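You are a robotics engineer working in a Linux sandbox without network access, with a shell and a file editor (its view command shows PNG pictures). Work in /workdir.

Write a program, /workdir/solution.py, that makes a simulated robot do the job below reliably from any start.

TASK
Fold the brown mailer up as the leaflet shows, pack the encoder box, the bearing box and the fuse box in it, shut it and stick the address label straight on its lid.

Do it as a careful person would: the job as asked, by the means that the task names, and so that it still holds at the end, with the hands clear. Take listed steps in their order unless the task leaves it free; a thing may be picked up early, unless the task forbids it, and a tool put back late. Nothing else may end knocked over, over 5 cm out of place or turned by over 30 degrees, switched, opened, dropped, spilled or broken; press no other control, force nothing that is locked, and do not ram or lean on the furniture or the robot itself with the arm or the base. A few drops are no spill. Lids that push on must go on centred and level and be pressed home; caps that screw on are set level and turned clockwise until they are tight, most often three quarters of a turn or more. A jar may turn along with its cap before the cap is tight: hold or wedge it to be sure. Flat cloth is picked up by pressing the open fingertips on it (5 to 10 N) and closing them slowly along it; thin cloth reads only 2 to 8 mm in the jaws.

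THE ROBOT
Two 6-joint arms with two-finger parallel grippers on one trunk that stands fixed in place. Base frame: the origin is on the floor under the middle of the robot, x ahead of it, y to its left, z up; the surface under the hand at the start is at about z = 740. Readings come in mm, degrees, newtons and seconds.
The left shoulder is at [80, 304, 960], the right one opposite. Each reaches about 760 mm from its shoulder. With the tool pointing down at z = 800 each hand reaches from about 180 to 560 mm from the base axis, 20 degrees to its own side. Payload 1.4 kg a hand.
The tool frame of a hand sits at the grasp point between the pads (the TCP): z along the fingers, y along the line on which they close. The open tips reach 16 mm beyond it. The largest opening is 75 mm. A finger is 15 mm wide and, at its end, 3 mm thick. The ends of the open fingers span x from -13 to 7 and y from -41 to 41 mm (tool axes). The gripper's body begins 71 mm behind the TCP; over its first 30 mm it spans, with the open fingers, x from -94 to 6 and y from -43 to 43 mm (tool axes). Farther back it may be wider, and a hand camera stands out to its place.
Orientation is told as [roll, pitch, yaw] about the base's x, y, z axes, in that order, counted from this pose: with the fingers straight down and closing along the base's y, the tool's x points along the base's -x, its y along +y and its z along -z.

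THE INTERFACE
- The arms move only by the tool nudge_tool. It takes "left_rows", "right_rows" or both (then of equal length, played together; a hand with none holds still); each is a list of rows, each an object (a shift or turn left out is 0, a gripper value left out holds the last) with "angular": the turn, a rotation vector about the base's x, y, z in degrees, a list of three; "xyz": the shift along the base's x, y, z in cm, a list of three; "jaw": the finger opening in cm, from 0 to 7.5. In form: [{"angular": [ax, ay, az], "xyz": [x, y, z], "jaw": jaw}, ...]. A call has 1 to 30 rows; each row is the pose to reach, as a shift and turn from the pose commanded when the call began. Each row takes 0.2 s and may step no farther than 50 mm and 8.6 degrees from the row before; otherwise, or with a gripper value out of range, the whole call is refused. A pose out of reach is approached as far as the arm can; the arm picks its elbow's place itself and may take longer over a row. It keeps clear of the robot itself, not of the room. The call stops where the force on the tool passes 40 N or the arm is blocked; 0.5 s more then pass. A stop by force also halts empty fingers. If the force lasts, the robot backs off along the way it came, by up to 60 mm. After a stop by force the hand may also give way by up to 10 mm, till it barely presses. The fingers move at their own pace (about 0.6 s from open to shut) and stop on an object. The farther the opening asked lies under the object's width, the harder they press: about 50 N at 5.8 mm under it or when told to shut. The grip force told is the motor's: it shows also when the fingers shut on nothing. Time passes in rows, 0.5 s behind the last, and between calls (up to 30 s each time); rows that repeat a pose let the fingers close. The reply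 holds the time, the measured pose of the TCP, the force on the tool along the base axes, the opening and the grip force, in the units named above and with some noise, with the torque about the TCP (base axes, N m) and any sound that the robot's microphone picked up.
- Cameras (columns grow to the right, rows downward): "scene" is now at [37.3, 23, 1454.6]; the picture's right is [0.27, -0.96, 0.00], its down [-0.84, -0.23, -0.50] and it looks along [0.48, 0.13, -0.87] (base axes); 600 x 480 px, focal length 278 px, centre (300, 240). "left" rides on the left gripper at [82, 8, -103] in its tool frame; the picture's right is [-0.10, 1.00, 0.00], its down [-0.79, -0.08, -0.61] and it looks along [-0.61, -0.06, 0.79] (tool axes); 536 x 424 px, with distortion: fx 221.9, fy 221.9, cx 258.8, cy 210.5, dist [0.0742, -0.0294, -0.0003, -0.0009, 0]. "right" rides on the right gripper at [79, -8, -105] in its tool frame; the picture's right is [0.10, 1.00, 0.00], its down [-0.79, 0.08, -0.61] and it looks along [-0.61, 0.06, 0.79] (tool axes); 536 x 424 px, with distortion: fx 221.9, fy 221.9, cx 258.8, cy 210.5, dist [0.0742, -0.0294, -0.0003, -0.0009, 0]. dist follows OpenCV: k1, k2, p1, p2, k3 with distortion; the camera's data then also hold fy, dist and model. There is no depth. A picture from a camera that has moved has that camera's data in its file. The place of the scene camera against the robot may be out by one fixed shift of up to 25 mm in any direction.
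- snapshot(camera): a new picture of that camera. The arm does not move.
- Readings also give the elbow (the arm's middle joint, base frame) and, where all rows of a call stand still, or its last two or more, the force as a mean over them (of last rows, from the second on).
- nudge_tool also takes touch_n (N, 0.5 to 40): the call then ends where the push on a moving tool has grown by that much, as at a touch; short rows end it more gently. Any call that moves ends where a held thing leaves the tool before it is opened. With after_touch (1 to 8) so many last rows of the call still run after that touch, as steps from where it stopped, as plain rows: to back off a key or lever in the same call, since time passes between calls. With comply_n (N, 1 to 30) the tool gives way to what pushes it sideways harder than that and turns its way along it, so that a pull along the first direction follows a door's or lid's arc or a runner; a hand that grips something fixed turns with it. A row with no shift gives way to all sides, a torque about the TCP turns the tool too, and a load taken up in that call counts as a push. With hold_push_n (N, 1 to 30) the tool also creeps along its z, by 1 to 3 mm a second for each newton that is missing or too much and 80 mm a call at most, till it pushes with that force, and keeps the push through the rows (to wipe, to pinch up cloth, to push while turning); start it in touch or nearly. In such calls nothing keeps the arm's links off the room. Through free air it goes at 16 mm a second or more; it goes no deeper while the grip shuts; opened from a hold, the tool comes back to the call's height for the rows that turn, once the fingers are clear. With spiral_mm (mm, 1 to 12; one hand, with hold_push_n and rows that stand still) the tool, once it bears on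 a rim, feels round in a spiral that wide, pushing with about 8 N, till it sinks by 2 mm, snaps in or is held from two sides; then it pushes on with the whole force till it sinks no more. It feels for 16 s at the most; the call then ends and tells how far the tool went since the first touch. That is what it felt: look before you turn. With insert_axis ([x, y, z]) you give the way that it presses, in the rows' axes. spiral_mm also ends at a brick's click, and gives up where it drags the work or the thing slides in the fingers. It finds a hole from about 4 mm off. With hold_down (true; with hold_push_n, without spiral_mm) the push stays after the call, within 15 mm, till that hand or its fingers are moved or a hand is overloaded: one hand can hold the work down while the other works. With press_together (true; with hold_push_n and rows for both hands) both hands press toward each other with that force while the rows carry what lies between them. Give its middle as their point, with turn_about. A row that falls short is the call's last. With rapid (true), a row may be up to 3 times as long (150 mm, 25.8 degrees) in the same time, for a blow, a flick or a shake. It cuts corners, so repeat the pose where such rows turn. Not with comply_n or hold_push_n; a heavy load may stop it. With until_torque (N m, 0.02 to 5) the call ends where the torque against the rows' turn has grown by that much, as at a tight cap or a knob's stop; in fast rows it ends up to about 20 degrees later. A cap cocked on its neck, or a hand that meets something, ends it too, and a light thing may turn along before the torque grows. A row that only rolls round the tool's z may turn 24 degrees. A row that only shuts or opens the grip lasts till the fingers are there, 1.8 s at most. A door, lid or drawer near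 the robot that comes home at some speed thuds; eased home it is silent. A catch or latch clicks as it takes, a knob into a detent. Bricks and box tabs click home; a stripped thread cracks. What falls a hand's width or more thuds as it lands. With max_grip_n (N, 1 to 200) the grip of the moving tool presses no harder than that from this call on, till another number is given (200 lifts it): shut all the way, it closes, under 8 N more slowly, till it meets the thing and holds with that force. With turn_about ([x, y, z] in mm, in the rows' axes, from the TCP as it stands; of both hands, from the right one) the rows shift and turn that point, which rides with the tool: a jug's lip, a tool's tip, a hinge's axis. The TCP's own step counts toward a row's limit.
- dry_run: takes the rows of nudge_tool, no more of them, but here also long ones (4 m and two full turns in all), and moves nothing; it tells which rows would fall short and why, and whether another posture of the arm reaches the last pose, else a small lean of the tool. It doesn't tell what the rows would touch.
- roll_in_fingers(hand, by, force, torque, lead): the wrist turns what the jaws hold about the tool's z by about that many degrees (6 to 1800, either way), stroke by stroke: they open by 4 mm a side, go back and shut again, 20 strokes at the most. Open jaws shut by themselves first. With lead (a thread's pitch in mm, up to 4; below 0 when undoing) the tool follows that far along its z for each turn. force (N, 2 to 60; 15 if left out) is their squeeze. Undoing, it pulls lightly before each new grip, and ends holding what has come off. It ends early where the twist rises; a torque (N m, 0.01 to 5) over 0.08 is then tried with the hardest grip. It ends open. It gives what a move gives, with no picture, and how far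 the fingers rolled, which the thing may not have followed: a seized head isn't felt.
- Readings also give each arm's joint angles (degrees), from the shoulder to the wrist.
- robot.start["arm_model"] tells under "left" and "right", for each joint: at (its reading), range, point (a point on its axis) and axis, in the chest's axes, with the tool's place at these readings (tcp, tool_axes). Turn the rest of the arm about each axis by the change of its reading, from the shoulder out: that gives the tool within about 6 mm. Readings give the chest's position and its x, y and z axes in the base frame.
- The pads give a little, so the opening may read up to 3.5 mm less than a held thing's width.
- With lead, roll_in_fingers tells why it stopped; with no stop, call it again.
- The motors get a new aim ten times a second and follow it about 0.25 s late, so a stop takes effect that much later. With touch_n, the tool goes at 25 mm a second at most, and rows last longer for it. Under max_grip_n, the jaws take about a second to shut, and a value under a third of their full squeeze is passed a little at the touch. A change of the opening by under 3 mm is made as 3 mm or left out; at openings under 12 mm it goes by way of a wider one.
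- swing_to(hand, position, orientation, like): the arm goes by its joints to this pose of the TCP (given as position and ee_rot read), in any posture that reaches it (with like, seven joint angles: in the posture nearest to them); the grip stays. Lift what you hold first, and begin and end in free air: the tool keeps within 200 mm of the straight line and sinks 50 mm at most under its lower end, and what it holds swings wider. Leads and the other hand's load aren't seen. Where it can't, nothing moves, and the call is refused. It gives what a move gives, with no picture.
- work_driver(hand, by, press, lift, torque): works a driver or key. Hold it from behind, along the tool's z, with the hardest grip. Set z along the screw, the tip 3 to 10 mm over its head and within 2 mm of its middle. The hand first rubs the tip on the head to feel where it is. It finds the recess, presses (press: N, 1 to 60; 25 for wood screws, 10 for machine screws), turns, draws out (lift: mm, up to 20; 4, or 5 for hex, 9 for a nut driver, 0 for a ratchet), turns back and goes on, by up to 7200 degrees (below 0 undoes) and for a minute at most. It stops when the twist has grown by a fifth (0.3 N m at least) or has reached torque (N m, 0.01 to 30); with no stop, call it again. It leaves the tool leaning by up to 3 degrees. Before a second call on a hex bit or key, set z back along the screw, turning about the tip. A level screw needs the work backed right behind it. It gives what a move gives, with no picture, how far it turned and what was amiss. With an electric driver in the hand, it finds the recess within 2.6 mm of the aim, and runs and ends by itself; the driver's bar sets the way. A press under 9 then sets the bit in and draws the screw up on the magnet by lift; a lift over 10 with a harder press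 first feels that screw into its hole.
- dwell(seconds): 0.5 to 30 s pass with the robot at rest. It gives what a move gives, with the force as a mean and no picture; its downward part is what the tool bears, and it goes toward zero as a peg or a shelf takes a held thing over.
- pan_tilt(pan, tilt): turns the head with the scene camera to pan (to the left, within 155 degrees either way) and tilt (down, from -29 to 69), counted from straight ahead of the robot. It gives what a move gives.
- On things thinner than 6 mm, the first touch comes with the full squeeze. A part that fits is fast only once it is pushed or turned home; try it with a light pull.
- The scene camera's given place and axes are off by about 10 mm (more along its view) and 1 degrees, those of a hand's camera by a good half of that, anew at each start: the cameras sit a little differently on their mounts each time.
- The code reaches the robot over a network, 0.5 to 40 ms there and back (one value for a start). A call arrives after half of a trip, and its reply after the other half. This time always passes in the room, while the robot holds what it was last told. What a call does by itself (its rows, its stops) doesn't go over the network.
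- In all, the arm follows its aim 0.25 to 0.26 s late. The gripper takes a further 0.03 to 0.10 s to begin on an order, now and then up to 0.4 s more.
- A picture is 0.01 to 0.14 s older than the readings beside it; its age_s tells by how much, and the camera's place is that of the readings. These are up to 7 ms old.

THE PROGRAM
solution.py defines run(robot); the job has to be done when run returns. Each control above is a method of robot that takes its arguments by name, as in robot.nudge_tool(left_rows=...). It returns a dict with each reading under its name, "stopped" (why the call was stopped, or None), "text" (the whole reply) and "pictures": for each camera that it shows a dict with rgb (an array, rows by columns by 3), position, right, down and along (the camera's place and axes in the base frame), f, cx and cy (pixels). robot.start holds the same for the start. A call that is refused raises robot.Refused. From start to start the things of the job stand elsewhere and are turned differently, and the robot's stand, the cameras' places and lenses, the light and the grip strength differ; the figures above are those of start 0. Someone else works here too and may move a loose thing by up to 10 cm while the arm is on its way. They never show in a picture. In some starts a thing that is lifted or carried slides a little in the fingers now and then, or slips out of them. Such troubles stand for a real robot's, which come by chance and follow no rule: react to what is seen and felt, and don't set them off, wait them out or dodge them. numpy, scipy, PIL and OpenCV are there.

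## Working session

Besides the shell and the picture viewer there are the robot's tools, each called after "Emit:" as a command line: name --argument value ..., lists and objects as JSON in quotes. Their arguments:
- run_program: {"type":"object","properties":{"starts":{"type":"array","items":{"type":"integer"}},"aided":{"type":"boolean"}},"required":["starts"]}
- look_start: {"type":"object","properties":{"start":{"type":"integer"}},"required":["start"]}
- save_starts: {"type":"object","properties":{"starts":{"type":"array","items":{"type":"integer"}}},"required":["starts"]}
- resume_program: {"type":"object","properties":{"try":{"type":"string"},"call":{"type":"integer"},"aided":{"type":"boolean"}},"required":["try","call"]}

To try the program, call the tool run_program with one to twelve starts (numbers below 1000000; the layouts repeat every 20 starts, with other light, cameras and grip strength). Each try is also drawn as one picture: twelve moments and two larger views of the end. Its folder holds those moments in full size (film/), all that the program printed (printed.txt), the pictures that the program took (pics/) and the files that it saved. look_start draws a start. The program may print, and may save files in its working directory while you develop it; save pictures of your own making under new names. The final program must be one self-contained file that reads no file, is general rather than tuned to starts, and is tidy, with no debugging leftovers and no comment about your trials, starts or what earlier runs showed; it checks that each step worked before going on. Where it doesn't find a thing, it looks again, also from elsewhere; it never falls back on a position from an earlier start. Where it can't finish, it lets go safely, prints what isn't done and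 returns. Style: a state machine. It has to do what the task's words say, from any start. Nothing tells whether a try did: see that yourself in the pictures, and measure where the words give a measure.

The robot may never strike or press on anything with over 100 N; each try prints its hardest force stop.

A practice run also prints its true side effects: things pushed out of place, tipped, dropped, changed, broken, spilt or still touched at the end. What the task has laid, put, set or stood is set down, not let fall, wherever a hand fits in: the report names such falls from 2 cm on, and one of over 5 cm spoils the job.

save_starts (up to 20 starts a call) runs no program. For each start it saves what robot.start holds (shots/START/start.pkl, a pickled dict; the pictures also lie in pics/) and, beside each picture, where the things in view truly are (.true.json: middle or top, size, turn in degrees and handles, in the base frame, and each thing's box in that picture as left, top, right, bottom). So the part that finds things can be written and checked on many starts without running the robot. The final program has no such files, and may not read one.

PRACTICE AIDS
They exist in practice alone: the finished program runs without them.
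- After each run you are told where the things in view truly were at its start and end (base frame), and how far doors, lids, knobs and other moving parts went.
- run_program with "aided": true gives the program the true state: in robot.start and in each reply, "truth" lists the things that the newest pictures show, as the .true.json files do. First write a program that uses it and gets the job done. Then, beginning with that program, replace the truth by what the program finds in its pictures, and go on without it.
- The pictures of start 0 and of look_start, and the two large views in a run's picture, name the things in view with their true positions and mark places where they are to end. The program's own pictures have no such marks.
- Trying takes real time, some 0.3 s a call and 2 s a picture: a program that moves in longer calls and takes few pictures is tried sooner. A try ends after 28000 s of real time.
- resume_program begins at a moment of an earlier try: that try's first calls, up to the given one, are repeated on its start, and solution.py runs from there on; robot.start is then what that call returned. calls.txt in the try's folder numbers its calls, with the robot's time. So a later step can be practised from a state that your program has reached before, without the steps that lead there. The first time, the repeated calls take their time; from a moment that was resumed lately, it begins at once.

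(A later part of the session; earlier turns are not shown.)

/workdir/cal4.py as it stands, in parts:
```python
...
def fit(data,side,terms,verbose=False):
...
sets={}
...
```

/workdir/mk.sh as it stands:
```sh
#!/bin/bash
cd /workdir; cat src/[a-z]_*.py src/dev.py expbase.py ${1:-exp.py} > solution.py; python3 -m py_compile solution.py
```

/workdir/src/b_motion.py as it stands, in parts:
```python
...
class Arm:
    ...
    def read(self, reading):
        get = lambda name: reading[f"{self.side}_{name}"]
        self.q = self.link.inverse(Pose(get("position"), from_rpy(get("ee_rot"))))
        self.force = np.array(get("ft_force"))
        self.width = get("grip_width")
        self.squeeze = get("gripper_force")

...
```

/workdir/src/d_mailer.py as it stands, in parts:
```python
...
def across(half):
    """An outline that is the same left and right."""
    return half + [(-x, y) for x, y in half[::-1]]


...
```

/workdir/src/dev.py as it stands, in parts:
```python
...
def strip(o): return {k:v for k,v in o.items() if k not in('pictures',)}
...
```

```bash
cd /workdir && cat src/c_camera.py src/d_mailer.py src/d_old.py
```

```text
# ------------------------------------------------------------------- cameras

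CARD_WARMTH = 0.28      # by how much log(red / blue) of the card exceeds the table's


def colour_cast(warmth, light):
    """The table's warmth in a picture that shows both the table and the card."""
    counts = np.histogram(warmth[light > np.percentile(light, 55)], np.arange(-0.3, 0.9, 0.01))[0]
    counts = np.convolve(counts, [1, 2, 3, 2, 1], "same").astype(float)
    shift = round(CARD_WARMTH * 100)
    return (counts[:-shift] * counts[shift:]).argmax() * 0.01 - 0.295


class View:
    """A picture with its lens and the pose of its camera."""

    def __init__(self, picture, cast=None):
        self.rgb = np.asarray(picture["rgb"])
        u, _, v = np.linalg.svd(np.column_stack([picture["right"], picture["down"], picture["along"]]))
        self.pose = Pose(picture["position"], u @ v)
        self.f = np.array([picture["f"], picture.get("fy", picture["f"])], float)
        self.c = np.array([picture["cx"], picture["cy"]], float)
        self.dist = np.array(picture.get("dist", np.zeros(5)), float)
        self.soft = cv2.GaussianBlur(self.rgb.astype(np.float32), (0, 0), 0.8) + 1
        self.light = self.soft.mean(-1)
        self.warmth = np.log(self.soft[..., 0] / self.soft[..., 2])
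        self.cast = float(colour_cast(self.warmth, self.light) if cast is None else cast)
        self.tint = (self.warmth - self.cast) / CARD_WARMTH         # 0 on the table, 1 on the card
        self.brown = self.soft[..., 0] - self.soft[..., 2] * float(np.exp(self.cast))
        self.shade = self.light / np.percentile(self.light, 85)
        self.open = np.ones_like(self.light)

    def hide(self, cloud, margin):
        """Marks the part of the picture that a convex thing covers."""
        ahead = (cloud - self.pose.p) @ self.pose.R[:, 2] > 5
        if ahead.sum() >= 3:
            hull = cv2.convexHull(np.clip(self.project(cloud[ahead]), -3000, 3000).astype(np.int32))
            cv2.fillConvexPoly(self.open, hull, 0)
            cv2.polylines(self.open, [hull], True, 0, 2 * margin)

    def at(self, pose):
        other = copy.copy(self)
        other.pose = pose
        return other

    def project(self, points):
        local = (np.asarray(points, float) - self.pose.p) @ self.pose.R
        depth = np.maximum(local[..., 2], 1.0)
        x, y = local[..., 0] / depth, local[..., 1] / depth
        r2 = np.minimum(x * x + y * y, 2.6)
        k1, k2, p1, p2, k3 = self.dist
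        gain = 1 + r2 * (k1 + r2 * (k2 + r2 * k3))
        return np.stack([x * gain + 2 * p1 * x * y + p2 * (r2 + 2 * x * x),
                         y * gain + p1 * (r2 + 2 * y * y) + 2 * p2 * x * y], -1) * self.f + self.c

    def rays(self, pixels):
        pixels = np.asarray(pixels, float)
        lens = np.array([[self.f[0], 0, self.c[0]], [0, self.f[1], self.c[1]], [0, 0, 1]])
        flat = cv2.undistortPointsIter(pixels.reshape(-1, 1, 2), lens, self.dist, None, None, (3, 30, 1e-6))
        flat = flat.reshape(pixels.shape)
        return np.concatenate([flat, np.ones_like(flat[..., :1])], -1) @ self.pose.R.T

    def on_level(self, pixels, z):
        rays = self.rays(pixels)
        return self.pose.p + rays * (z - self.pose.p[2]) / rays[..., 2:]

    def inside(self, pixels, border=3):
        height, width = self.light.shape
        return ((pixels >= border) & (pixels < [width - border, height - border])).all(-1)

    def sees(self, points, pixels):
        local = (points - self.pose.p) @ self.pose.R
        return self.inside(pixels) & (local[..., 2] > 0.55 * np.linalg.norm(local, axis=-1))


def sample(image, pixels, outside=np.nan):
    pixels = np.asarray(pixels, np.float32)
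    grid = pixels if pixels.ndim == 3 else pixels[None]
    values = cv2.remap(image, grid[..., 0], grid[..., 1], cv2.INTER_LINEAR, borderValue=(outside,) * 4)
    return values if pixels.ndim == 3 else values[0]



# ---------------------------------------------------------------- the mailer
# Its frame lies in the middle of its floor's upper face: x along its length, y toward the lid.
# Panels are drawn where they lie in the flat blank; -1 names its left side and +1 its right.

TABLE, CARD = 740.0, 3.0
HALF_DEPTH, HALF_LENGTH, WALL = 46.5, 88.2, 73.0
EAR_HINGE, WING_HINGE, INNER_HINGE, INNER_END = 85.0, 77.0, 168.1, 239.5
LID_HINGE, TUCK_HINGE = 119.4, 209.1
EAR = [(85, 49.5), (126.5, 49.5), (126.5, 103), (108, 116.5), (85, 116.5)]
WING = [(77, 122), (90, 124), (105, 130), (120, 140), (133, 153), (140, 163), (141, 175), (140, 184), (120, 193),
        (100, 200), (85, 202.5), (77, 202.5)]


class Panel:
    def __init__(self, name, parent, hinge, out, outline):
        self.name, self.parent = name, parent
        self.hinge = np.array([*hinge, -CARD / 2])
        self.out = np.array(out, float)
        self.outline = np.array(outline, float)
        if cv2.contourArea(self.outline.astype(np.float32), True) < 0:
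            self.outline = self.outline[::-1]


def across(half):
    """An outline that is the same left and right."""
    return half + [(-x, y) for x, y in half[::-1]]


def side_panels(s):
    strip = lambda half: [(s * x, y) for x, y in half] + [(s * x, -y) for x, y in half[::-1]]
    return [
        Panel(("outer", s), "floor", (s * HALF_LENGTH, 0), s * X, strip([(88.2, 46.5), (161.2, 46.5)])),
        Panel(("top", s), ("outer", s), (s * 161.2, 0), s * X, strip([(161.2, 44), (168.1, 43.7)])),
        Panel(("inner", s), ("top", s), (s * INNER_HINGE, 0), s * X,
              strip([(168.1, 43.7), (239.5, 41.5), (239.5, 7.5), (241.7, 7.5)])),
        Panel(("ear", s, -1), ("wall", -1), (s * EAR_HINGE, 0), s * X, [(s * x, -y) for x, y in EAR]),
        Panel(("ear", s, 1), ("wall", 1), (s * EAR_HINGE, 0), s * X, [(s * x, y) for x, y in EAR]),
        Panel(("wing", s), "lid", (s * WING_HINGE, 0), s * X, [(s * x, y) for x, y in WING])]


PANELS = [
    Panel("floor", None, (0, 0), X, across([(88.2, -46.5), (88.2, 46.5)])),
    Panel(("wall", -1), "floor", (0, -HALF_DEPTH), -Y, across([(85, -46.5), (85, -119), (10, -119), (7, -112), (1, -109)])),
    Panel(("wall", 1), "floor", (0, HALF_DEPTH), Y, across([(85, 46.5), (85, 119.4)])),
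    Panel("lid", ("wall", 1), (0, LID_HINGE), Y, across([(77, 119.4), (77, 209.1)])),
    Panel("tuck", "lid", (0, TUCK_HINGE), Y, across([(70, 209.1), (70, 262), (66, 271), (57, 275)])),
] + side_panels(-1) + side_panels(1)
INDEX = {panel.name: i for i, panel in enumerate(PANELS)}


def rim_samples(spacing=4.0):
    """Points on the panels' borders, the outward direction at each and the panel it belongs to."""
    points, outward, owner = [], [], []
    for i, panel in enumerate(PANELS):
        for a, b in zip(panel.outline, np.roll(panel.outline, -1, 0)):
            n = int(np.linalg.norm(b - a) / spacing)
            for k in range(n):
                points.append([*(a + (b - a) * (k + 0.5) / n), -CARD / 2])
                outward.append(unit([b[1] - a[1], a[0] - b[0], 0]))
                owner.append(i)
    return np.array(points), np.array(outward), np.array(owner)


def panel_map():
    """For each half millimetre of the flat blank, the panel there, or -1."""
    chart = np.full((1200, 1200), -1, np.int16)
    for i, panel in enumerate(PANELS):
        cv2.fillPoly(chart, [np.round((panel.outline + 300) * 32).astype(np.int32)], i, shift=4)
    return chart


RIM, RIM_OUT, RIM_PANEL = rim_samples()
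PANEL_MAP = panel_map()


class Mailer:
    """Where the mailer lies and how far each of its creases is bent."""

    def __init__(self, place, angles=None):
        self.place = np.array(place, float)
        self.angles = np.zeros(len(PANELS)) if angles is None else np.array(angles, float)
        self.pose = flat_pose(place[0], place[1], TABLE + CARD, place[2])
        self.frames = [self.pose]
        for panel, angle in zip(PANELS[1:], self.angles[1:]):
            R = turn(np.array([panel.out[1], -panel.out[0], 0]) * angle)
            self.frames.append(self.frames[INDEX[panel.parent]] * Pose(panel.hinge - R @ panel.hinge, R))
        self.origins = np.array([frame.p for frame in self.frames])
        self.axes = np.array([frame.R for frame in self.frames])

    def __getitem__(self, name):
        return self.angles[INDEX[name]]

    def frame(self, name):
        return self.frames[INDEX[name]]

    def bent(self, changes):
        angles = self.angles.copy()
        for name, angle in changes.items():
            angles[INDEX[name]] = angle
        return Mailer(self.place, angles)

    def locate(self, points, owners):
        return self.origins[owners] + np.einsum("nij,nj->ni", self.axes[owners], points)

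    def covers(self, eye, rays, faces=(0, -CARD)):
        """Which rays from the eye meet the card."""
        start = np.einsum("pij,pi->pj", self.axes, eye - self.origins)[:, None]
        way = rays @ self.axes
        hit = np.zeros(len(rays), bool)
        for z in faces:
            reach = (z - start[..., 2]) / (way[..., 2] + 1e-9)
            cell = np.clip((start[..., :2] + way[..., :2] * reach[..., None] + 300) * 2 + 0.5, 0, 1199).astype(int)
            hit |= ((PANEL_MAP[cell[..., 1], cell[..., 0]] == np.arange(len(PANELS))[:, None]) & (reach > 0)).any(0)
        return hit


class Contour:
    """The points at which a view should see the card against something else."""

    def __init__(self, view, mailer):
        axes = mailer.axes[RIM_PANEL]
        eye = np.einsum("nij,ni->nj", axes, view.pose.p - mailer.origins[RIM_PANEL]) - RIM
        face = -np.sign(eye[:, 2] * (eye * RIM_OUT).sum(1))
        points = RIM + Z * face[:, None] * CARD / 2
        world = mailer.locate(points, RIM_PANEL)
        pixels = view.project(world)
        tangent = view.project(mailer.locate(points + np.cross(Z, RIM_OUT), RIM_PANEL)) - pixels
        normal = unit(np.c_[-tangent[:, 1], tangent[:, 0]] + 1e-9)
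        inward = view.project(mailer.locate(points - 0.2 * RIM_OUT - Z * face[:, None] * 0.2, RIM_PANEL)) - pixels
        normal *= -np.sign((normal * inward).sum(1, keepdims=True))
        keep = np.nonzero(view.sees(world, pixels) & (np.linalg.norm(tangent, axis=1) > 0.12))[0]
        for gap in (2.0, 5.0):
            if len(keep):
                keep = keep[~mailer.covers(view.pose.p, view.rays(pixels[keep] + gap * normal[keep]))]
        self.index, self.points, self.owners = keep, points[keep], RIM_PANEL[keep]
        self.pixels, self.normal = pixels[keep], normal[keep]
        self.weight = np.minimum(np.linalg.norm(tangent[keep], axis=1), 1) ** 0.5

    def select(self, chosen):
        for name, values in list(vars(self).items()):
            setattr(self, name, values[chosen])
        return self

    def match(self, view, reach):
        """Moves each pixel to the nearby border of the card's colour, and drops those that find none."""
        offsets = np.arange(-reach - 2, reach + 2.01, 0.5)
        strips = self.pixels[:, None] + self.normal[:, None] * offsets[:, None]
        brown, tint, shade, free = (sample(image, strips, 0) for image in (view.brown, view.tint, view.shade, view.open))
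        step = brown[:, :-6] - brown[:, 6:]
        strength = np.clip(tint[:, :-8], 0, 1) - np.clip(tint[:, 8:], 0, 1)
        strength[(np.minimum(free[:, 8:], free[:, :-8]) < 1) | (shade[:, 8:] < 0.3)] = 0
        best = (strength * (1 - 0.3 * (offsets[4:-4] / (reach + 1)) ** 2)).argmax(1)
        step = np.where(np.abs(np.arange(step.shape[1]) - 1 - best[:, None]) <= 4, step, 0)
        weight = np.maximum(step - 0.7 * step.max(1, keepdims=True), 0) + 1e-9
        self.pixels = self.pixels + self.normal * ((weight * offsets[3:-3]).sum(1) / weight.sum(1))[:, None]
        return self.select(strength[np.arange(len(best)), best] > 0.4)

    def misses(self, view, mailer):
        return ((view.project(mailer.locate(self.points, self.owners)) - self.pixels) * self.normal).sum(1)

# ------------------------------------------------------------ the flat blank
# The mailer's frame lies in the middle of its floor's upper face: x along its length, y toward the lid.

CARD = 3.0
HALF_OUTLINE = [(0, -109), (7, -112), (10, -119), (85, -119), (85, -116.5), (108, -116.5), (126.5, -103),
                (126.5, -49.5), (88, -49.5), (88, -46.5), (161, -46.5), (161, -44), (168, -43.7), (239.5, -41.5),
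                (239.5, 41.5), (168, 43.7), (161, 44), (161, 46.5), (88, 46.5), (88, 49.5), (126.5, 49.5),
                (126.5, 103), (108, 116.5), (85, 116.5), (85, 119.4), (77, 122), (90, 124), (105, 130), (120, 140),
                (133, 153), (140, 163), (141, 175), (140, 184), (120, 193), (100, 200), (85, 202.5), (77, 202.5),
                (77, 209), (70, 209), (70, 262), (66, 271), (57, 275), (0, 275)]
OUTLINE = np.array(HALF_OUTLINE + [(-x, y) for x, y in HALF_OUTLINE[-2::-1]], float)


def edge_points(polygon, spacing=5.0, shortest=9.0):
    """Points along an anticlockwise polygon, with the direction of the edge at each."""
    points, directions = [], []
    for a, b in zip(polygon[:-1], polygon[1:]):
        length = np.linalg.norm(b - a)
        if length >= shortest:
            n = max(1, int(length / spacing))
            points += [a + (b - a) * (i + 0.5) / n for i in range(n)]
            directions += [(b - a) / length] * n
    lift = lambda v: np.c_[v, np.zeros(len(v))]
    return lift(points), lift(directions)


def blank_edges():
    points, along = edge_points(OUTLINE)
    open_side = (np.abs(np.abs(points[:, 1]) - 48) > 3) | (np.abs(points[:, 0]) > 128)
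    return points[open_side], along[open_side]


BLANK_POINTS, BLANK_ALONG = blank_edges()


class EdgeMatch:
    """Where a picture shows the border between card and table near the expected outline."""

    def __init__(self, view, mailer, reach):
        points, along = mailer(BLANK_POINTS), BLANK_ALONG @ mailer.R.T
        pixels = view.project(points)
        tangent = view.project(points + along) - pixels
        normal = unit(np.c_[-tangent[:, 1], tangent[:, 0]] + 1e-9)
        offsets = np.arange(-reach - 2, reach + 2.01, 0.5)
        strips = pixels[:, None] + normal[:, None] * offsets[:, None]
        warmth, light = sample(view.warmth, strips), sample(view.light, strips, 0)
        step = np.nan_to_num(warmth[:, :-8] - warmth[:, 8:])
        step[np.minimum(light[:, :-8], light[:, 8:]) < 0.55 * np.maximum(light[:, :-8], light[:, 8:]) + 5] = 0
        step[light[:, 4:-4] < 0.4 * np.percentile(light, 80)] = 0
        good = (step.max(1) > 0.12) & view.inside(pixels)
        weight = np.maximum(step - 0.8 * step.max(1, keepdims=True), 0) + 1e-9
        weight[np.abs(np.arange(step.shape[1]) - step.argmax(1)[:, None]) > 4] = 0
        found = (weight * offsets[4:-4]).sum(1) / weight.sum(1)
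        self.view = view
        self.points, self.normal = BLANK_POINTS[good], normal[good]
        self.pixels = (pixels + normal * found[:, None])[good]

    def misses(self, camera, mailer):
        return ((self.view.at(camera).project(mailer(self.points)) - self.pixels) * self.normal).sum(1)


def outline_contrast(view, mailer, gap=6.0):
    """How much warmer the picture is just inside the expected outline than just outside it."""
    inward = np.cross(Z, BLANK_ALONG) * gap
    inner, outer = (view.project(mailer(BLANK_POINTS + s * inward)) for s in (1, -1))
    step = np.nan_to_num(sample(view.warmth, inner) - sample(view.warmth, outer))
    light = sample(view.light, inner, 0), sample(view.light, outer, 0)
    return np.clip(step, -0.25, 0.25)[np.minimum(*light) > 0.55 * np.maximum(*light)].sum()


def place_camera(view, mailer, swing=10, reaches=(16, 12, 8, 5, 3)):
    """The camera's pose that lays the blank's outline onto the picture, and how many points agree."""
    grid = np.arange(-swing, swing + 0.1, 1.25)
    six = max((np.r_[0, 0, 0, view.pose.R @ [a, b, 0]] for a in grid for b in grid),
              key=lambda x: outline_contrast(view.at(view.pose.nudged(x)), mailer))
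    for reach in reaches:
        match = EdgeMatch(view.at(view.pose.nudged(six)), mailer, reach)
        misses = lambda x: np.r_[match.misses(view.pose.nudged(x), mailer), x[:3] / 20, x[3:] / 10]
        six = least_squares(misses, six, loss="cauchy", f_scale=max(0.7, reach / 4), max_nfev=15).x
    return view.pose.nudged(six), int((np.abs(misses(six)[:-6]) < 1).sum())


# --------------------------------------------------------------- calibration

FINGER_CORNER = np.array([5.5, 1.5, 16.0])       # the corner of a shut finger that its camera sees outermost


def finger_corners(width):
    return np.array([FINGER_CORNER * [1, s, 1] + Y * s * width / 2 for s in (-1, 1)])


def find_fingertip(view, near):
    """The pixel of the dark finger's point near an expected pixel, or None."""
    x0, y0 = np.round(near).astype(int) - [30, 35]
    patch = cv2.resize(view.light[y0:y0 + 75, x0:x0 + 60], None, fx=4, fy=4, interpolation=cv2.INTER_CUBIC)
    dark, bright = np.percentile(patch[-40:], 15), np.percentile(patch[:60], 50)
    labels = cv2.connectedComponents((patch < (dark + bright) / 2).astype(np.uint8))[1]
    roots = labels[-1][labels[-1] > 0]
    if bright < 1.8 * dark or not len(roots):
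        return None
    ys, xs = np.nonzero(labels == np.bincount(roots).argmax())
    top = ys.min()
    if top < 4 or np.ptp(xs[ys < top + 30]) > 70:
        return None
    return (np.array([xs[ys < top + 8].mean(), top - 0.5]) + 0.5) / 4 - 0.5 + [x0, y0]


def calibrate(arm, views, mailer, tips):
    """Fits an arm's joint errors and its camera's mount to pictures of the blank and of its fingertips."""
    mount = arm.mount
    spread = np.r_[[3.0] * 6, [0.5] * 6, [6.0] * 3, [0.6] * 3]

    def camera(x, view):
        return arm.link.forward(view.q + joint_error(view.q, x[:12])) * mount.nudged(x[12:])

    def misses(x):
        edges = [m.misses(camera(x, m.view), mailer) / 8 for m in matches]
        fingers = (views[0].at(mount.nudged(x[12:])).project(finger_corners(75.0)) - tips).ravel() * 2
        return np.concatenate(edges + [fingers, x / spread])

    x = np.zeros(18)
    placed = [place_camera(view, mailer) for view in views]
    for _ in range(2):
        enough = max(50, 0.5 * max(agree for _, agree in placed))
        matches = [EdgeMatch(view.at(pose), mailer, 3) for view, (pose, agree) in zip(views, placed) if agree > enough]
        x = least_squares(misses, x, loss="soft_l1", f_scale=0.3).x
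        placed = [place_camera(view.at(camera(x, view)), mailer, 0, (8, 5, 3)) for view in views]
    arm.offset, arm.mount = x[:12], mount.nudged(x[12:])
    print(arm.side, [a for _, a in placed], x, "median px", np.median(np.abs(misses(x)[:-22])) * 8)
```

```bash
cd /workdir && cat src/dev.py expbase.py vt.py cal4.py cal5.py
```

```text
import pickle, os, glob
np.set_printoptions(precision=1, suppress=True, linewidth=200)
def truth(o): return {t['name'].replace('brown mailer ',''):t for t in o.get('truth',[])}
def mailer_truth(o):
    t=truth(o)['brown mailer']; return flat_pose(t['centre'][0],t['centre'][1],743,t['yaw'])
def strip(o): return {k:v for k,v in o.items() if k not in('pictures',)}
SHORT={'front wall':'F','back wall':'B','lid':'Lid','tuck flap':'T'}
for s_ in SIDES:
    for a_,b_ in (('outer wall','o'),('wall top','t'),('inner wall','i'),('front ear','fe'),('back ear','be'),('lid wing','w')): SHORT[f'{s_} {a_}']=s_[0].upper()+b_
def angles(o):
    t=truth(o); m=t.get('brown mailer')
    return (f"M{[round(x) for x in m['centre']]} {m['yaw']:.0f} t{m['tilt']:.0f} " if m else '')+' '.join(f"{v}={t[k]['now']:.0f}" for k,v in SHORT.items() if k in t and abs(t[k]['now'])>0.6)
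class Counting:
    def __init__(s,robot,n=0): s._r=robot; s.n=n; s.start=robot.start; s.Refused=robot.Refused; s.last=robot.start
    def __getattr__(s,name):
        f=getattr(s._r,name)
        def call(**k):
            s.n+=1; o=f(**k); s.last=o
            for ln in o['text'].split('\n'):
                if any(w in ln.lower() for w in('sound','click','thud','heard')): print('   SOUND',s.n,ln[:150])
            return o
        return call
def save(obj,rig,name):
    r=rig.robot; rig.robot=None; rep=rig.reply; rig.reply=strip(rep)
    dump((r.n,r.last['clock'] if 'clock' in r.last else rep['clock'],rep['left_position'],rep['right_position'],obj),f'ck_{r.n}_{name}.pkl'); rig.robot=r; rig.reply=rep; print(f'== checkpoint {name}: call {r.n} t={rep["clock"]}')
class Pk(pickle.Pickler):
    def persistent_id(s,o): return o.__name__ if isinstance(o,type) and globals().get(o.__name__) is o and o.__module__==Pose.__module__ else None
class Unp(pickle.Unpickler):
    def persistent_load(s,n): return globals()[n]
def dump(o,f):
    with open(f,'wb') as h: Pk(h).dump(o)
def undump(f): return Unp(open(f,'rb')).load()
def restore(robot):
    """the newest checkpoint whose clock and hands match robot.start"""
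    st=robot.start
    if st.get('clock',1)==0: return None
    best=None
    for f in sorted(glob.glob('/workdir/runs/*/ck_*.pkl'),key=os.path.getmtime,reverse=True)[:150]:
        try: n,t,l,r,obj=Unp(open(f,'rb')).load()
        except Exception: continue
        e=np.abs(np.r_[l,r]-np.r_[st['left_position'],st['right_position']]).max()+min(abs(st['clock']-t),5)
        if best is None or e<best[0]-.3: best=e,f,n,obj
    print('restored',best[1],round(best[0],1)); return best[2:]
TIP=np.array([1.,0,16])
def hand(M,at,along,cam,ref=TIP):
    R=M.R@tool_axes(along,cam); return Pose(M(at)-R@ref,R)
def quick_cal(rig,M):
    park={a:Pose([330,-a.link.sign*330,930],from_rpy([0,-10,0])) for a in rig.arms.values()}
    rig.play({a:line(a.goal,park[a]) for a in park})
    for a in park:
        s=-a.link.sign; views=[]
        for yaw,tx,ty in ((0,0,0),(-45,0,-25),(-100,15,0),(-90,-30,-15),(-20,-30,0),(30,0,-15)):
            R=turn([tx*s,ty,0])@turn(Z*s*yaw)@FINGERS_DOWN
            cam=M([0,30,0])-R@unit([-.3,0,.95])*275; P=Pose(cam-R@[82,0,-103],R)
            while a.link.margin(P)<4: P=Pose(P.p+unit(a.link.root-P.p)*[3,3,0],turn(np.cross(P.R[:,2],unit((P.p-a.link.root)*[1,1,0])))@P.R)
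            rig.go(a,P,settle=3); views.append(rig.look(a))
        v=views[0].at(a.mount); g=v.project(finger_corners(75))
        T=np.array([[t if t is not None else [np.nan]*2 for t in (find_fingertip(w,p) for p in g)] for w in views])
        calibrate(a,views,M,np.nanmedian(T,0))
        rig.go(a,park[a],settle=0)
def show(rig,tag,M=None,cam=None):
    o=rig.robot.snapshot(camera=cam) if cam else rig.robot.last
    s=f'[{rig.robot.n}] {tag}: '
    for a in rig.arms.values():
        if a.pose.p[2]<900:
            P=a.pose; e=P.minus(a.goal); s+=f'{a.side[0]} tip{M.inv()(P(getattr(a,"ref",TIP)))} e{e[:3]@M.R} F{a.force@M.R} w{a.width:.0f} | '
    print(s+angles(o))

def touch(rig,arm,P,depth=7):
    """P: pose at which the tip should just touch. returns height error"""
    rig.play({arm:line(arm.goal,P.shifted(Z*6))+line(P.shifted(Z*6),P.shifted(-Z*depth),mm=5)},settle=1)
    dz=arm.pose.p[2]-P.p[2]
    if dz<-depth+4: rig.go(arm,P.shifted(-Z*(depth+6)),mm=4,settle=1); dz=arm.pose.p[2]-P.p[2]
    return dz+.3

def resume(robot):
    n,obj=restore(robot); robot=Counting(robot,n); obj[0].robot=robot; obj[0].take(robot.start); return (robot,)+tuple(obj)

def fpose(M,at,out,tilt,cam,w,finger=1):
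    """pose with the inner (finger=1) or outer (-1) pad's tip at `at`; tilt>0 leans the hand's top inward"""
    out=np.array(out,float); al=out*sind(tilt)-Z*cosd(tilt); y=tool_axes(al,cam)[:,1]
    inward=-out*cosd(tilt)-Z*sind(tilt)
    ref=TIP+Y*(w/2)*finger*np.sign(y@inward)
    return hand(M,at,al,cam,ref),ref
LOG=[]
_send=Rig.send
def _logged(self,rows,options):
    ok=_send(self,rows,options)
    if ok:
        for a in rows[0]: LOG.append((a.side,a.link.inverse(a.command),a.q.copy(),a.force.copy(),np.array(self.reply[a.side+'_ft_torque'])))
        pickle.dump(LOG,open('log.pkl','wb'))
    return ok
Rig.send=_logged
def straddle(rig,arm,M,at,out,cam,T,w0=75,W=20,G=9):
    W=-Z*W; at=np.array(at,float)
    def P(at,t,w):
        p,arm.ref=fpose(M,at,out,t,cam,w); return p
    def tip():
        P(at,0,arm.width); return M.inv()(arm.pose(arm.ref))
    rig.play({arm:line(arm.goal,P(at+Z*30,0,w0),jaw=w0)},settle=2)
    rig.go(arm,P(at-Z*6,0,w0),mm=5,settle=1); at=tip(); rig.play({arm:[Step(P(at,0,w0),push=W*k) for k in (.4,.7,.7)]})
    rig.play({arm:[Step(arm.goal,jaw=0,push=W*.7)]*3},settle=4,max_grip_n=G)
    w=arm.width; p=tip(); show(rig,'squeezed',M)
    rig.play({arm:[Step(P(p,t,w),push=W) for t in np.linspace(3,T,int(T/3.3))]},settle=1); show(rig,'tilt',M)
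    rig.play({arm:[Step(P(p,T,w),jaw=min(75,w+10),push=W*.3)]*2+line(P(p,T,w),P(p+Z*45,T*.7,w),mm=15)},max_grip_n=200)
    arm.ref=TIP

def press(rig,arm,H,N=20,jaw=70,**k):
    rig.play({arm:line(arm.goal,H.shifted(Z*30),jaw=jaw)+line(H.shifted(Z*30),H.shifted(-Z*6),mm=9)+[Step(H.shifted(-Z*3),push=-Z*N)]},settle=1,**k)
def e2(a): return np.array([-cosd(a),sind(a)])
def chainP(t1,t2,r): return 73*e2(t1)+7*e2(t1+t2/2)+r*e2(t1+t2)
def retreat(rig,arm,d=90,**k):
    rig.go(arm,arm.goal.shifted(-arm.goal.R[:,2]*d),**k)
def crease(length,a): return 0.04*length*(min(a,15)+0.4*max(a-15,0))*(a>0)
def follow(rig,paths,rows=4,most=8,tag=None,M=None,keep=False,**k):
    n=max(map(len,paths.values()))
    for a in paths:
        if not keep: a.load=np.zeros(3)
    for first in range(0,n,rows):
        part={a:[Step(s.pose,s.jaw,a.load+(0 if s.push is None else s.push)) for s in st[min(first,len(st)-1):first+rows]] for a,st in paths.items()}
        if not rig.play(part,settle=1,**k): return False
        for a in paths:
            q=a.joints_for(a.goal); give=np.degrees(a.link.jacobian(q).T/STIFFNESS[:,None])
            a.load=a.load+0.7*np.linalg.lstsq(np.r_[give,0.1*np.eye(3)],np.r_[q-a.q,0,0,0],rcond=None)[0]
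            a.load*=min(1,most/max(np.linalg.norm(a.load),1e-6))
        if tag: show(rig,f'{tag}{first+rows} load{list(paths)[0].load@M.R}',M)
    return True
from solution import *
import json,time,sys
def lv(f):
    f=f.replace('.png','').replace('.json',''); d=json.load(open(f+'.json')); d['rgb']=cv2.imread(f+'.png')[...,::-1].copy(); return View(d)
def last(k=-1): return sorted(glob.glob('/workdir/runs/*'))[k]
def sheet(ims,cols,out='v/a.png',scale=1):
    h=max(i.shape[0] for i in ims); w=max(i.shape[1] for i in ims)
    ims=[np.pad(i,((0,h-i.shape[0]),(0,w-i.shape[1]),(0,0))) for i in ims]
    while len(ims)%cols: ims.append(ims[0]*0)
    S=np.vstack([np.hstack(ims[i:i+cols]) for i in range(0,len(ims),cols)])
    cv2.imwrite(out,cv2.resize(S,None,fx=scale,fy=scale,interpolation=cv2.INTER_AREA if scale<1 else cv2.INTER_CUBIC)[...,::-1])
def gam(i,g=.7): return (255*(i/255.)**g).astype('u1')
def pic(f,crop=(130,90,470,360)):
    im=gam(cv2.imread(f)[...,::-1])
    if 'scene' in f: im=cv2.resize(im[crop[1]:crop[3],crop[0]:crop[2]],(536,424),interpolation=cv2.INTER_CUBIC)
    else: im=im[::-1,::-1]
    im=np.ascontiguousarray(im); cv2.putText(im,os.path.basename(f)[:-4],(4,416),0,.55,(255,255,0),2); return im
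if __name__=='__main__':
    # vt.py run from to [cols] [scale]
    a=sys.argv; d=last() if a[1]=='.' else glob.glob(f'/workdir/runs/{a[1]}*')[0]
    fs=[f for f in sorted(glob.glob(d+'/pics/*.png'),key=lambda f:int(os.path.basename(f).split('_')[0])) if int(a[2])<=int(os.path.basename(f).split('_')[0])<=int(a[3])]
    print(len(fs)); sheet([pic(f) for f in fs],int(a[4]) if len(a)>4 else 3,scale=float(a[5]) if len(a)>5 else .8)
def tru(s):
    o={}
    for c in('left','right','scene'):
        d=json.load(open(f'/workdir/shots/{s}/pics/000_{c}.true.json')); o.update({t['name']:t for t in d['things']})
    return o
from vt import *
np.set_printoptions(precision=2)
D=undump('cal3.pkl')
def prep(d,M):
    v=View(d['pic']); f=lambda x:((v.at(d['cam'].nudged(x)).project(M(d['pts']))-d['px'])*d['nrm']).sum(1)
    r=f(np.zeros(6)); ok=np.abs(r)<1.5; J=np.array([(f(e*.01)-r)/.01 for e in np.eye(6)]).T[ok]
    C=np.linalg.inv(J.T@J/2.5**2)+np.diag([.2]*3+[.04]*3)**2; d['W']=np.linalg.cholesky(np.linalg.inv(C)).T; d['sd']=np.sqrt(np.diag(C))
MASS=[(1,.4,1.5),(2,.5,1.0),(3,.6,.45),(4,1,.4)]
def grav(link,q):
    P,pts,ax=link.chain(q); ends=list(pts[2:5])+[pts[4]]
    bodies=[(1,(pts[1]+pts[2])/2,1.5),(2,(pts[2]+pts[3])/2,1.0),(3,(pts[3]+pts[4])/2,.45),(4,pts[4],.4),(5,P([-35,0,-95]),.75)]
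    return np.array([sum(ax[j]@np.cross((c-pts[j])/1000,-Z*9.81*m) for k,c,m in bodies if k>=j) for j in range(6)])
def fk(link,q,geo):
    "geo: 7x6 small transforms before each joint (world axes at the joint)"
    P,pts,ax=link.chain(q)
    return P
TERMS=dict(
 off=(6,3,lambda d,x:x), slope=(6,1,lambda d,x:x*(d['q']-MID_POSTURE)/60), back=(6,.4,lambda d,x:-x*np.clip((d['cmd']-d['q'])/PLAY,-1,1)),
 grav=(6,.5,lambda d,x:x*d['g']), gsign=(6,.4,lambda d,x:x*np.tanh(d['g']/.1)), 
 h1=(12,1,lambda d,x:x[:6]*sind(d['q'])+x[6:]*cosd(d['q'])), h2=(12,.5,lambda d,x:x[:6]*sind(2*d['q'])+x[6:]*cosd(2*d['q'])),
 basep=(3,8,None),baser=(3,1,None),mountp=(3,6,None),mountr=(3,.6,None),links=(5,3,None),twist=(8,.7,None))
def model(link,d,P,mount):
    q=d['q']+sum(TERMS[k][2](d,x) for k,x in P.items() if TERMS[k][2]); s=link.sign; L=P.get('links',np.zeros(5)); t=P.get('twist',np.zeros(8))
    R1=turn(Z*s*q[0])@turn(X*t[0]); R2=R1@turn(Y*q[1])@turn([t[1],0,t[2]]); R3=R2@turn(Y*(q[2]-90))@turn([t[3],0,t[4]]); R4=R3@turn(Y*q[3])@turn(X*t[5]); R5=R4@turn(Z*s*(90-q[4]))@turn(Y*t[6]); R=R5@turn(X*s*q[5])@TOOL_AT_ZERO
    p=(20+L[0])*R1[:,0]+(264+L[1])*R2[:,2]+R3@(FOREARM+[L[2],0,0])+(74+L[3])*R4[:,0]+L[4]*R1[:,1]+R@WRIST_TO_TCP
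    B=turn(P.get('baser',np.zeros(3)))
    return Pose(link.root+P.get('basep',0)+B@p,B@R)*mount.nudged(np.r_[P.get('mountp',np.zeros(3)),P.get('mountr',np.zeros(3))])
def fit(data,side,terms,verbose=False):
    link=Linkage(side); mount=link.forward(data[0]['q']).inv()*data[0]['rep']
    idx=np.cumsum([0]+[TERMS[k][0] for k in terms]); sp=np.concatenate([[TERMS[k][1]]*TERMS[k][0] for k in terms])
    un=lambda x:{k:x[idx[i]:idx[i+1]] for i,k in enumerate(terms)}
    E=lambda x:np.array([model(link,d,un(x),mount).minus(d['cam']) for d in data])
    x=np.zeros(idx[-1]); W=np.array([d['W'] for d in data]); w=np.ones((len(data),6))
    for it in range(3):
        e=E(x); J=np.stack([(E(x+.01*k)-e)/.01 for k in np.eye(len(x))],-1); A=(W@J).reshape(-1,len(x)); b=(W@e[...,None]).ravel()
        for _ in range(1 if it==0 else 6):
            ww=w.ravel(); H=A.T@(A*ww[:,None])+np.diag(sp**-2.); dx=-np.linalg.solve(H,A.T@(b*ww)+x/sp**2); r=b+A@dx
            if it: w=1/np.sqrt(1+(r/1.5)**2)
        x=x+dx
    class R: pass
    rr=r; r=R(); r.x=x; r.cost=(2.25*(np.sqrt(1+(rr/1.5)**2)-1)).sum()+.5*((x/sp)**2).sum(); e=E(x); sd=np.sqrt(np.diag(np.linalg.inv(H)))
    if verbose:
        for k in terms: print('     ',k,un(r.x)[k],'+-',un(sd)[k].max().round(2))
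    return r.cost,e,un(r.x)
sets={}
for s,(data,M) in D.items():
    for side in SIDES:
        dd=[d for d in data if d['side']==side and d['n']>70]
        for d in dd: prep(d,M); d['g']=grav(Linkage(side),d['q'])
        sets[s,side]=dd
if __name__=='__main__':
    print('sd',np.median([d['sd'] for d in dd],0))
    base=['off','mountp','mountr','basep','baser']
    for extra in ([],['back'],['grav'],['gsign'],['slope'],['h1'],['h2'],['links'],['twist'],['back','grav'],['back','h1'],['back','grav','h1'],['back','grav','h2'],['back','grav','links','twist'],['back','grav','h1','h2','links','twist']):
        R=[fit(dd,k[1],base+extra) for k,dd in sets.items()]
        print(extra,[round(r[0]) for r in R],np.vstack([r[1] for r in R]).std(0))
from vt import *
import solution as S
np.set_printoptions(precision=2)
D=undump('cal3.pkl'); acc=[[] for _ in RIM]; ims=[]
for s,(data,M) in D.items():
    m=Mailer([*M.p[:2],M.yaw])
    for d in data:
        v=View(d['pic']); mount=Linkage(d['side']).forward(d['q']).inv()*d['rep']
        for part in hand_parts(75)[:3]: v.hide((d['rep']*mount.inv())(part),7)
        cam=d['cam']
        for reach in (6,4,3):
            c=Contour(v.at(cam),m).match(v,reach)
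            r=least_squares(lambda x:np.r_[c.misses(v.at(cam.nudged(x)),m)*c.weight,x[:3]/20,x[3:]/10],np.zeros(6),loss='cauchy',f_scale=reach/4); cam=cam.nudged(r.x)
        w=v.at(cam); e=c.misses(w,m); P=m.locate(c.points,c.owners)
        k=((w.project(m.locate(c.points+RIM_OUT[c.index],c.owners))-w.project(P))*c.normal).sum(1)
        for i,ee,kk,pt in zip(c.index,e,k,c.points):
            if kk>.7: acc[i].append((-ee/kk,pt[2]))
        d['cam']=cam; d['pts'],d['nrm'],d['px']=c.points,c.normal,c.pixels; d['n']=int((np.abs(e)<1).sum()); d['rms']=np.median(np.abs(e))
        im=gam(v.rgb).copy(); im[v.open<1,2]=160
        for q in c.pixels: cv2.circle(im,tuple(q.astype(int)),1,(0,255,0),-1)
        ims.append(im[::-1,::-1])
    print('med px',np.median([d['rms'] for d in data]),np.median([d['n'] for d in data]))
dump(D,'cal3.pkl'); sheet(ims[2:68:22],3,scale=.8)
seg={}
for i,a in enumerate(acc):
    if len(a)>3: seg.setdefault((RIM_PANEL[i],tuple(RIM_OUT[i,:2].round(2))),[]).append((RIM[i,:2],np.array(a)))
for (p,o),L in seg.items():
    A=np.vstack([a for _,a in L]); top=A[A[:,1]==0,0]; bot=A[A[:,1]<0,0]
    if len(A)>25: print(PANELS[p].name,L[0][0].round(),L[-1][0].round(),'ends',np.median(L[0][1][:,0]).round(1),np.median(L[-1][1][:,0]).round(1),'top %.1f bot %.1f'%(np.median(top) if len(top) else np.nan,np.median(bot) if len(bot) else np.nan))
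```

```bash
cd /workdir && python3 - <<'E'
s=open('src/d_mailer.py').read()
s=s.replace("EAR = [(85, 49.5), (126.5, 49.5), (126.5, 103), (108, 116.5), (85, 116.5)]","EAR = [(85, 49.7), (123, 49.7), (126.7, 53.5), (126.7, 102), (101.5, 116.5), (85, 117.7)]")
s=s.replace("""WING = [(77, 122), (90, 124), (105, 130), (120, 140), (133, 153), (140, 163), (141, 175), (140, 184), (120, 193),
        (100, 200), (85, 202.5), (77, 202.5)]""","""WING = [(77, 122), (90, 124), (105, 130), (120, 140), (133, 153), (140.7, 161), (140.7, 180.5), (77, 202.5)]""")
s=s.replace("strip([(88.2, 46.5), (161.2, 46.5)])","strip([(88.2, 48), (161.5, 48)])")
s=s.replace("strip([(168.1, 43.7), (239.5, 41.5), (239.5, 7.5), (241.7, 7.5)])","strip([(168.1, 43.6), (239.4, 41.1), (239.4, 9), (243, 7)])")
s=s.replace("(10, -119), (7, -112), (1, -109)","(11, -119), (8, -111), (1, -108)")
s=s.replace("across([(77, 119.4), (77, 209.1)])","across([(77.4, 119.4), (77.4, 209.6)])")
s=s.replace("across([(70, 209.1), (70, 262), (66, 271), (57, 275)])","across([(72, 209.1), (71, 257), (69, 264), (64, 271), (57, 275)])")
open('src/d_mailer.py','w').write(s)
E
./mk.sh; time python3 cal5.py; python3 cal5.py | head -3; time python3 cal4.py
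```

```text
med px 0.1965544191046612 192.0
med px 0.20445497039139662 198.0
('wall', -1) [ -83. -119.] [  83. -119.] ends 0.1 0.1 top 0.1 bot 0.3
('wall', -1) [ -10. -117.] [  -9. -113.] ends -0.3 -0.1 top -0.1 bot -0.3
('wall', -1) [  -4. -110.] [  -4. -110.] ends 0.1 0.1 top 0.1 bot 0.0
('wall', -1) [   4. -110.] [   4. -110.] ends -0.1 -0.1 top -0.1 bot -0.1
('wall', -1) [   9. -113.] [  10. -117.] ends -0.1 -0.3 top -0.2 bot -0.2
lid [ 77. 121.] [ 77. 208.] ends 0.2 -0.1 top -0.0 bot 0.1
lid [ 75. 210.] [-75. 210.] ends 0.2 0.2 top 0.2 bot 0.5
lid [-77. 208.] [-77. 121.] ends -0.2 1.1 top -0.1 bot 0.0
tuck [ 72. 211.] [ 71. 255.] ends -0.0 0.6 top 0.3 bot 0.4
tuck [ 68. 266.] [ 65. 269.] ends 0.2 0.0 top 0.0 bot 0.1
tuck [ 55. 275.] [-55. 275.] ends -0.7 -0.3 top 0.2 bot 1.0
tuck [-59. 274.] [-62. 272.] ends -0.2 -0.4 top -0.4 bot -0.2
tuck [-65. 269.] [-68. 266.] ends 0.0 0.0 top 0.0 bot 0.0
tuck [-71. 255.] [-72. 211.] ends 0.4 0.0 top 0.3 bot 0.2
('outer', -1) [-127.   48.] [-159.   48.] ends 0.0 -0.1 top -0.0 bot -0.1
('outer', -1) [-162.   46.] [-162.  -46.] ends 0.4 0.2 top 0.2 bot 0.6
('outer', -1) [-159.  -48.] [-127.  -48.] ends -0.1 -0.2 top -0.1 bot -0.2
('top', -1) [-165.   44.] [-165.   44.] ends -0.2 -0.2 top -0.2 bot 0.2
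('top', -1) [-165.  -44.] [-165.  -44.] ends -0.1 -0.1 top -0.1 bot -0.1
('inner', -1) [-170.   44.] [-237.   41.] ends -0.0 -0.1 top -0.1 bot -0.1
('inner', -1) [-239.   39.] [-239.  -39.] ends -0.2 -0.1 top -0.2 bot -0.0
('inner', -1) [-237.  -41.] [-170.  -44.] ends -0.2 0.1 top 0.0 bot -0.2
('ear', -1, -1) [-127.  -56.] [-127. -100.] ends 0.1 0.1 top 0.2 bot 0.0
('ear', -1, -1) [-125. -103.] [-103. -115.] ends -0.2 -0.1 top -0.3 bot -0.1
('ear', -1, -1) [ -99. -117.] [ -87. -118.] ends -0.3 -0.3 top -0.5 bot -0.2
('ear', -1, 1) [-87. 118.] [-99. 117.] ends -0.1 -0.1 top -0.2 bot -0.1
('ear', -1, 1) [-103.  115.] [-125.  103.] ends 0.1 -0.2 top 0.1 bot -0.0
('ear', -1, 1) [-127.  100.] [-127.   56.] ends 0.1 0.1 top 0.3 bot 0.1
('wing', -1) [-79. 202.] [-139.  181.] ends 0.1 -0.8 top -0.1 bot 0.0
('wing', -1) [-141.  178.] [-141.  163.] ends -0.6 -0.3 top -0.4 bot -0.2
('wing', -1) [-139.  159.] [-135.  155.] ends 0.1 0.2 top 0.1 bot 0.2
('wing', -1) [-131.  151.] [-122.  142.] ends 0.4 -0.2 top 0.2 bot 0.0
('wing', -1) [-118.  139.] [-107.  131.] ends -0.1 -0.1 top -0.0 bot -0.1
('wing', -1) [-103.  129.] [-92. 125.] ends -0.3 -0.4 top -0.1 bot -0.2
('wing', -1) [-88. 124.] [-84. 123.] ends -0.3 -0.5 top -0.3 bot -0.3
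('outer', 1) [127. -48.] [159. -48.] ends -0.1 -0.1 top -0.0 bot -0.2
('outer', 1) [162. -46.] [162.  46.] ends 0.2 0.3 top 0.2 bot 0.4
('outer', 1) [159.  48.] [127.  48.] ends -0.0 -0.0 top 0.0 bot -0.1
('top', 1) [165. -44.] [165. -44.] ends -0.2 -0.2 top -0.1 bot -0.2
('top', 1) [165.  44.] [165.  44.] ends -0.1 -0.1 top -0.2 bot -0.1
('inner', 1) [170. -44.] [237. -41.] ends -0.1 -0.1 top -0.0 bot -0.1
('inner', 1) [239. -39.] [239.  39.] ends -0.1 -0.2 top -0.2 bot -0.0
('inner', 1) [237.  41.] [170.  44.] ends -0.3 0.0 top -0.0 bot -0.1
('ear', 1, -1) [  87. -118.] [  99. -117.] ends -0.3 -0.3 top -0.4 bot -0.3
('ear', 1, -1) [ 103. -115.] [ 125. -103.] ends -0.0 -0.2 top -0.2 bot -0.0
('ear', 1, -1) [ 127. -100.] [127. -56.] ends 0.1 0.1 top 0.2 bot 0.1
('ear', 1, 1) [127.  56.] [127. 100.] ends 0.1 0.2 top 0.2 bot 0.1
('ear', 1, 1) [125. 103.] [103. 115.] ends -0.1 0.1 top 0.0 bot 0.0
('ear', 1, 1) [ 99. 117.] [ 87. 118.] ends -0.1 0.0 top -0.2 bot -0.1
('wing', 1) [ 84. 123.] [ 88. 124.] ends -0.4 -0.4 top -0.4 bot -0.4
('wing', 1) [ 92. 125.] [103. 129.] ends -0.4 -0.3 top -0.2 bot -0.2
('wing', 1) [107. 131.] [118. 139.] ends -0.2 -0.2 top -0.1 bot -0.2
('wing', 1) [122. 142.] [131. 151.] ends -0.2 0.4 top 0.2 bot 0.1
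('wing', 1) [135. 155.] [139. 159.] ends 0.2 0.1 top 0.1 bot 0.1
('wing', 1) [141. 163.] [141. 178.] ends -0.3 -0.6 top -0.3 bot -0.3
('wing', 1) [139. 181.] [ 79. 202.] ends -0.7 0.4 top -0.2 bot 0.1
med px 0.19538304070556878 192.0
med px 0.20498499084927724 198.0
('wall', -1) [ -83. -119.] [  83. -119.] ends 0.1 0.1 top 0.1 bot 0.3
sd [0.91 1.02 0.93 0.19 0.22 0.15]
[] [239, 263, 190, 238] [1.14 1.49 0.82 0.23 0.26 0.24]
['back'] [122, 105, 89, 131] [0.99 1.18 0.64 0.16 0.24 0.16]
['grav'] [171, 222, 170, 184] [1.01 1.24 0.81 0.19 0.2  0.24]
['gsign'] [219, 234, 175, 196] [1.01 1.41 0.79 0.21 0.22 0.24]
['slope'] [163, 209, 173, 178] [1.06 1.12 0.76 0.18 0.21 0.24]
['h1'] [148, 198, 159, 168] [1.   1.1  0.77 0.17 0.2  0.23]
['h2'] [164, 198, 159, 167] [1.04 1.15 0.8  0.18 0.22 0.24]
['links'] [166, 226, 182, 196] [1.11 1.06 0.8  0.18 0.24 0.24]
['twist'] [222, 253, 182, 205] [1.17 1.41 0.84 0.22 0.26 0.23]
['back', 'grav'] [79, 75, 74, 88] [0.84 1.03 0.59 0.15 0.17 0.16]
['back', 'h1'] [76, 75, 72, 80] [0.88 0.95 0.6  0.14 0.19 0.16]
['back', 'grav', 'h1'] [65, 66, 66, 78] [0.82 0.97 0.56 0.14 0.17 0.16]
['back', 'grav', 'h2'] [64, 64, 66, 79] [0.82 0.98 0.57 0.14 0.17 0.16]
['back', 'grav', 'links', 'twist'] [72, 64, 69, 75] [0.83 0.96 0.57 0.14 0.17 0.15]
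['back', 'grav', 'h1', 'h2', 'links', 'twist'] [55, 54, 56, 64] [0.78 0.96 0.56 0.14 0.16 0.14]
real	0m6.936s
user	0m5.584s
sys	0m0.394s

real	0m47.315s
user	0m39.671s
sys	0m0.355s
```

```bash
cd /workdir && cat > t1.py <<'E'
from cal4 import *
for terms in (['off','mountp','mountr','basep','baser','back','grav'],['off','mountp','mountr','back','grav'],['off','mountp','mountr','basep','back','grav'],['off','mountp','mountr','baser','back','grav']):
    print(terms)
    for k,dd in sets.items():
        c,e,P=fit(dd,k[1],terms,verbose=len(terms)==7); print(k,round(c),e.std(0))
print(np.array([d['g'] for d in dd]).std(0),np.array([d['g'] for d in dd]).mean(0))
E
python3 t1.py
```

```text
['off', 'mountp', 'mountr', 'basep', 'baser', 'back', 'grav']
      off [ 0.98 -0.4   0.08 -3.31  1.41 -0.49] +- 0.95
      mountp [ 5.49  6.58 -4.31] +- 1.29
      mountr [ 0.45  0.15 -0.11] +- 0.57
      basep [-12.73   3.11  -1.67] +- 0.89
      baser [-0.29 -0.85 -0.11] +- 0.95
      back [0.2  0.08 0.05 0.11 0.17 0.09] +- 0.03
      grav [0.   0.08 0.   0.46 0.19 0.07] +- 0.5
(4, 'left') 79 [0.78 1.18 0.74 0.17 0.21 0.17]
      off [-0.58  0.09  0.06  5.32 -0.48 -1.34] +- 0.95
      mountp [ 3.11 -1.68 -0.47] +- 1.28
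      mountr [-0.02  0.15 -0.02] +- 0.57
      basep [19.45  3.06 -7.22] +- 1.04
      baser [-0.06 -1.12 -0.06] +- 0.95
      back [0.23 0.12 0.04 0.11 0.14 0.09] +- 0.03
      grav [0.   0.06 0.05 0.28 0.75 0.04] +- 0.5
(4, 'right') 75 [0.86 1.09 0.63 0.16 0.17 0.16]
      off [-0.75  0.35 -0.15  0.32 -1.58  6.51] +- 0.95
      mountp [ 8.23  1.92 -6.87] +- 1.31
      mountr [-0.5   0.18 -0.29] +- 0.57
      basep [-1.27  2.66 -1.92] +- 0.84
      baser [ 0.15 -0.86  0.08] +- 0.95
      back [0.22 0.1  0.03 0.07 0.13 0.11] +- 0.04
      grav [0.   0.04 0.02 0.24 0.3  0.1 ] +- 0.5
(8, 'left') 74 [0.76 0.84 0.46 0.13 0.17 0.12]
      off [ 0.61 -0.07  0.28  2.79  1.35 -1.91] +- 0.95
      mountp [-0.68  4.46 -2.04] +- 1.24
      mountr [-0.22  0.46 -0.17] +- 0.58
      basep [13.9   0.74 -4.77] +- 0.98
      baser [ 0.07 -1.28  0.07] +- 0.95
      back [ 0.2   0.11  0.02 -0.02  0.09  0.1 ] +- 0.08
      grav [0.   0.06 0.06 0.43 1.01 0.14] +- 0.5
(8, 'right') 88 [0.92 0.99 0.48 0.12 0.13 0.18]
['off', 'mountp', 'mountr', 'back', 'grav']
(4, 'left') 364 [2.31 2.76 1.22 0.43 0.31 0.21]
(4, 'right') 469 [1.52 3.72 1.72 0.59 0.29 0.37]
(8, 'left') 184 [1.39 1.16 1.   0.23 0.21 0.18]
(8, 'right') 427 [1.2  3.2  1.44 0.41 0.22 0.23]
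['off', 'mountp', 'mountr', 'basep', 'back', 'grav']
(4, 'left') 108 [0.94 1.26 0.82 0.2  0.24 0.19]
(4, 'right') 161 [1.08 1.18 1.16 0.18 0.2  0.25]
(8, 'left') 154 [0.92 1.01 1.05 0.19 0.2  0.17]
(8, 'right') 183 [0.89 1.2  1.18 0.21 0.18 0.2 ]
['off', 'mountp', 'mountr', 'baser', 'back', 'grav']
(4, 'left') 342 [2.25 2.83 1.25 0.49 0.36 0.21]
(4, 'right') 399 [1.55 3.57 1.58 0.66 0.33 0.27]
(8, 'left') 110 [1.11 1.13 0.55 0.2  0.22 0.13]
(8, 'right') 319 [1.4  2.87 1.18 0.42 0.25 0.19]
[0.   1.93 0.42 0.28 0.15 0.02] [ 0.    9.5   4.95  0.3   0.01 -0.  ]
```

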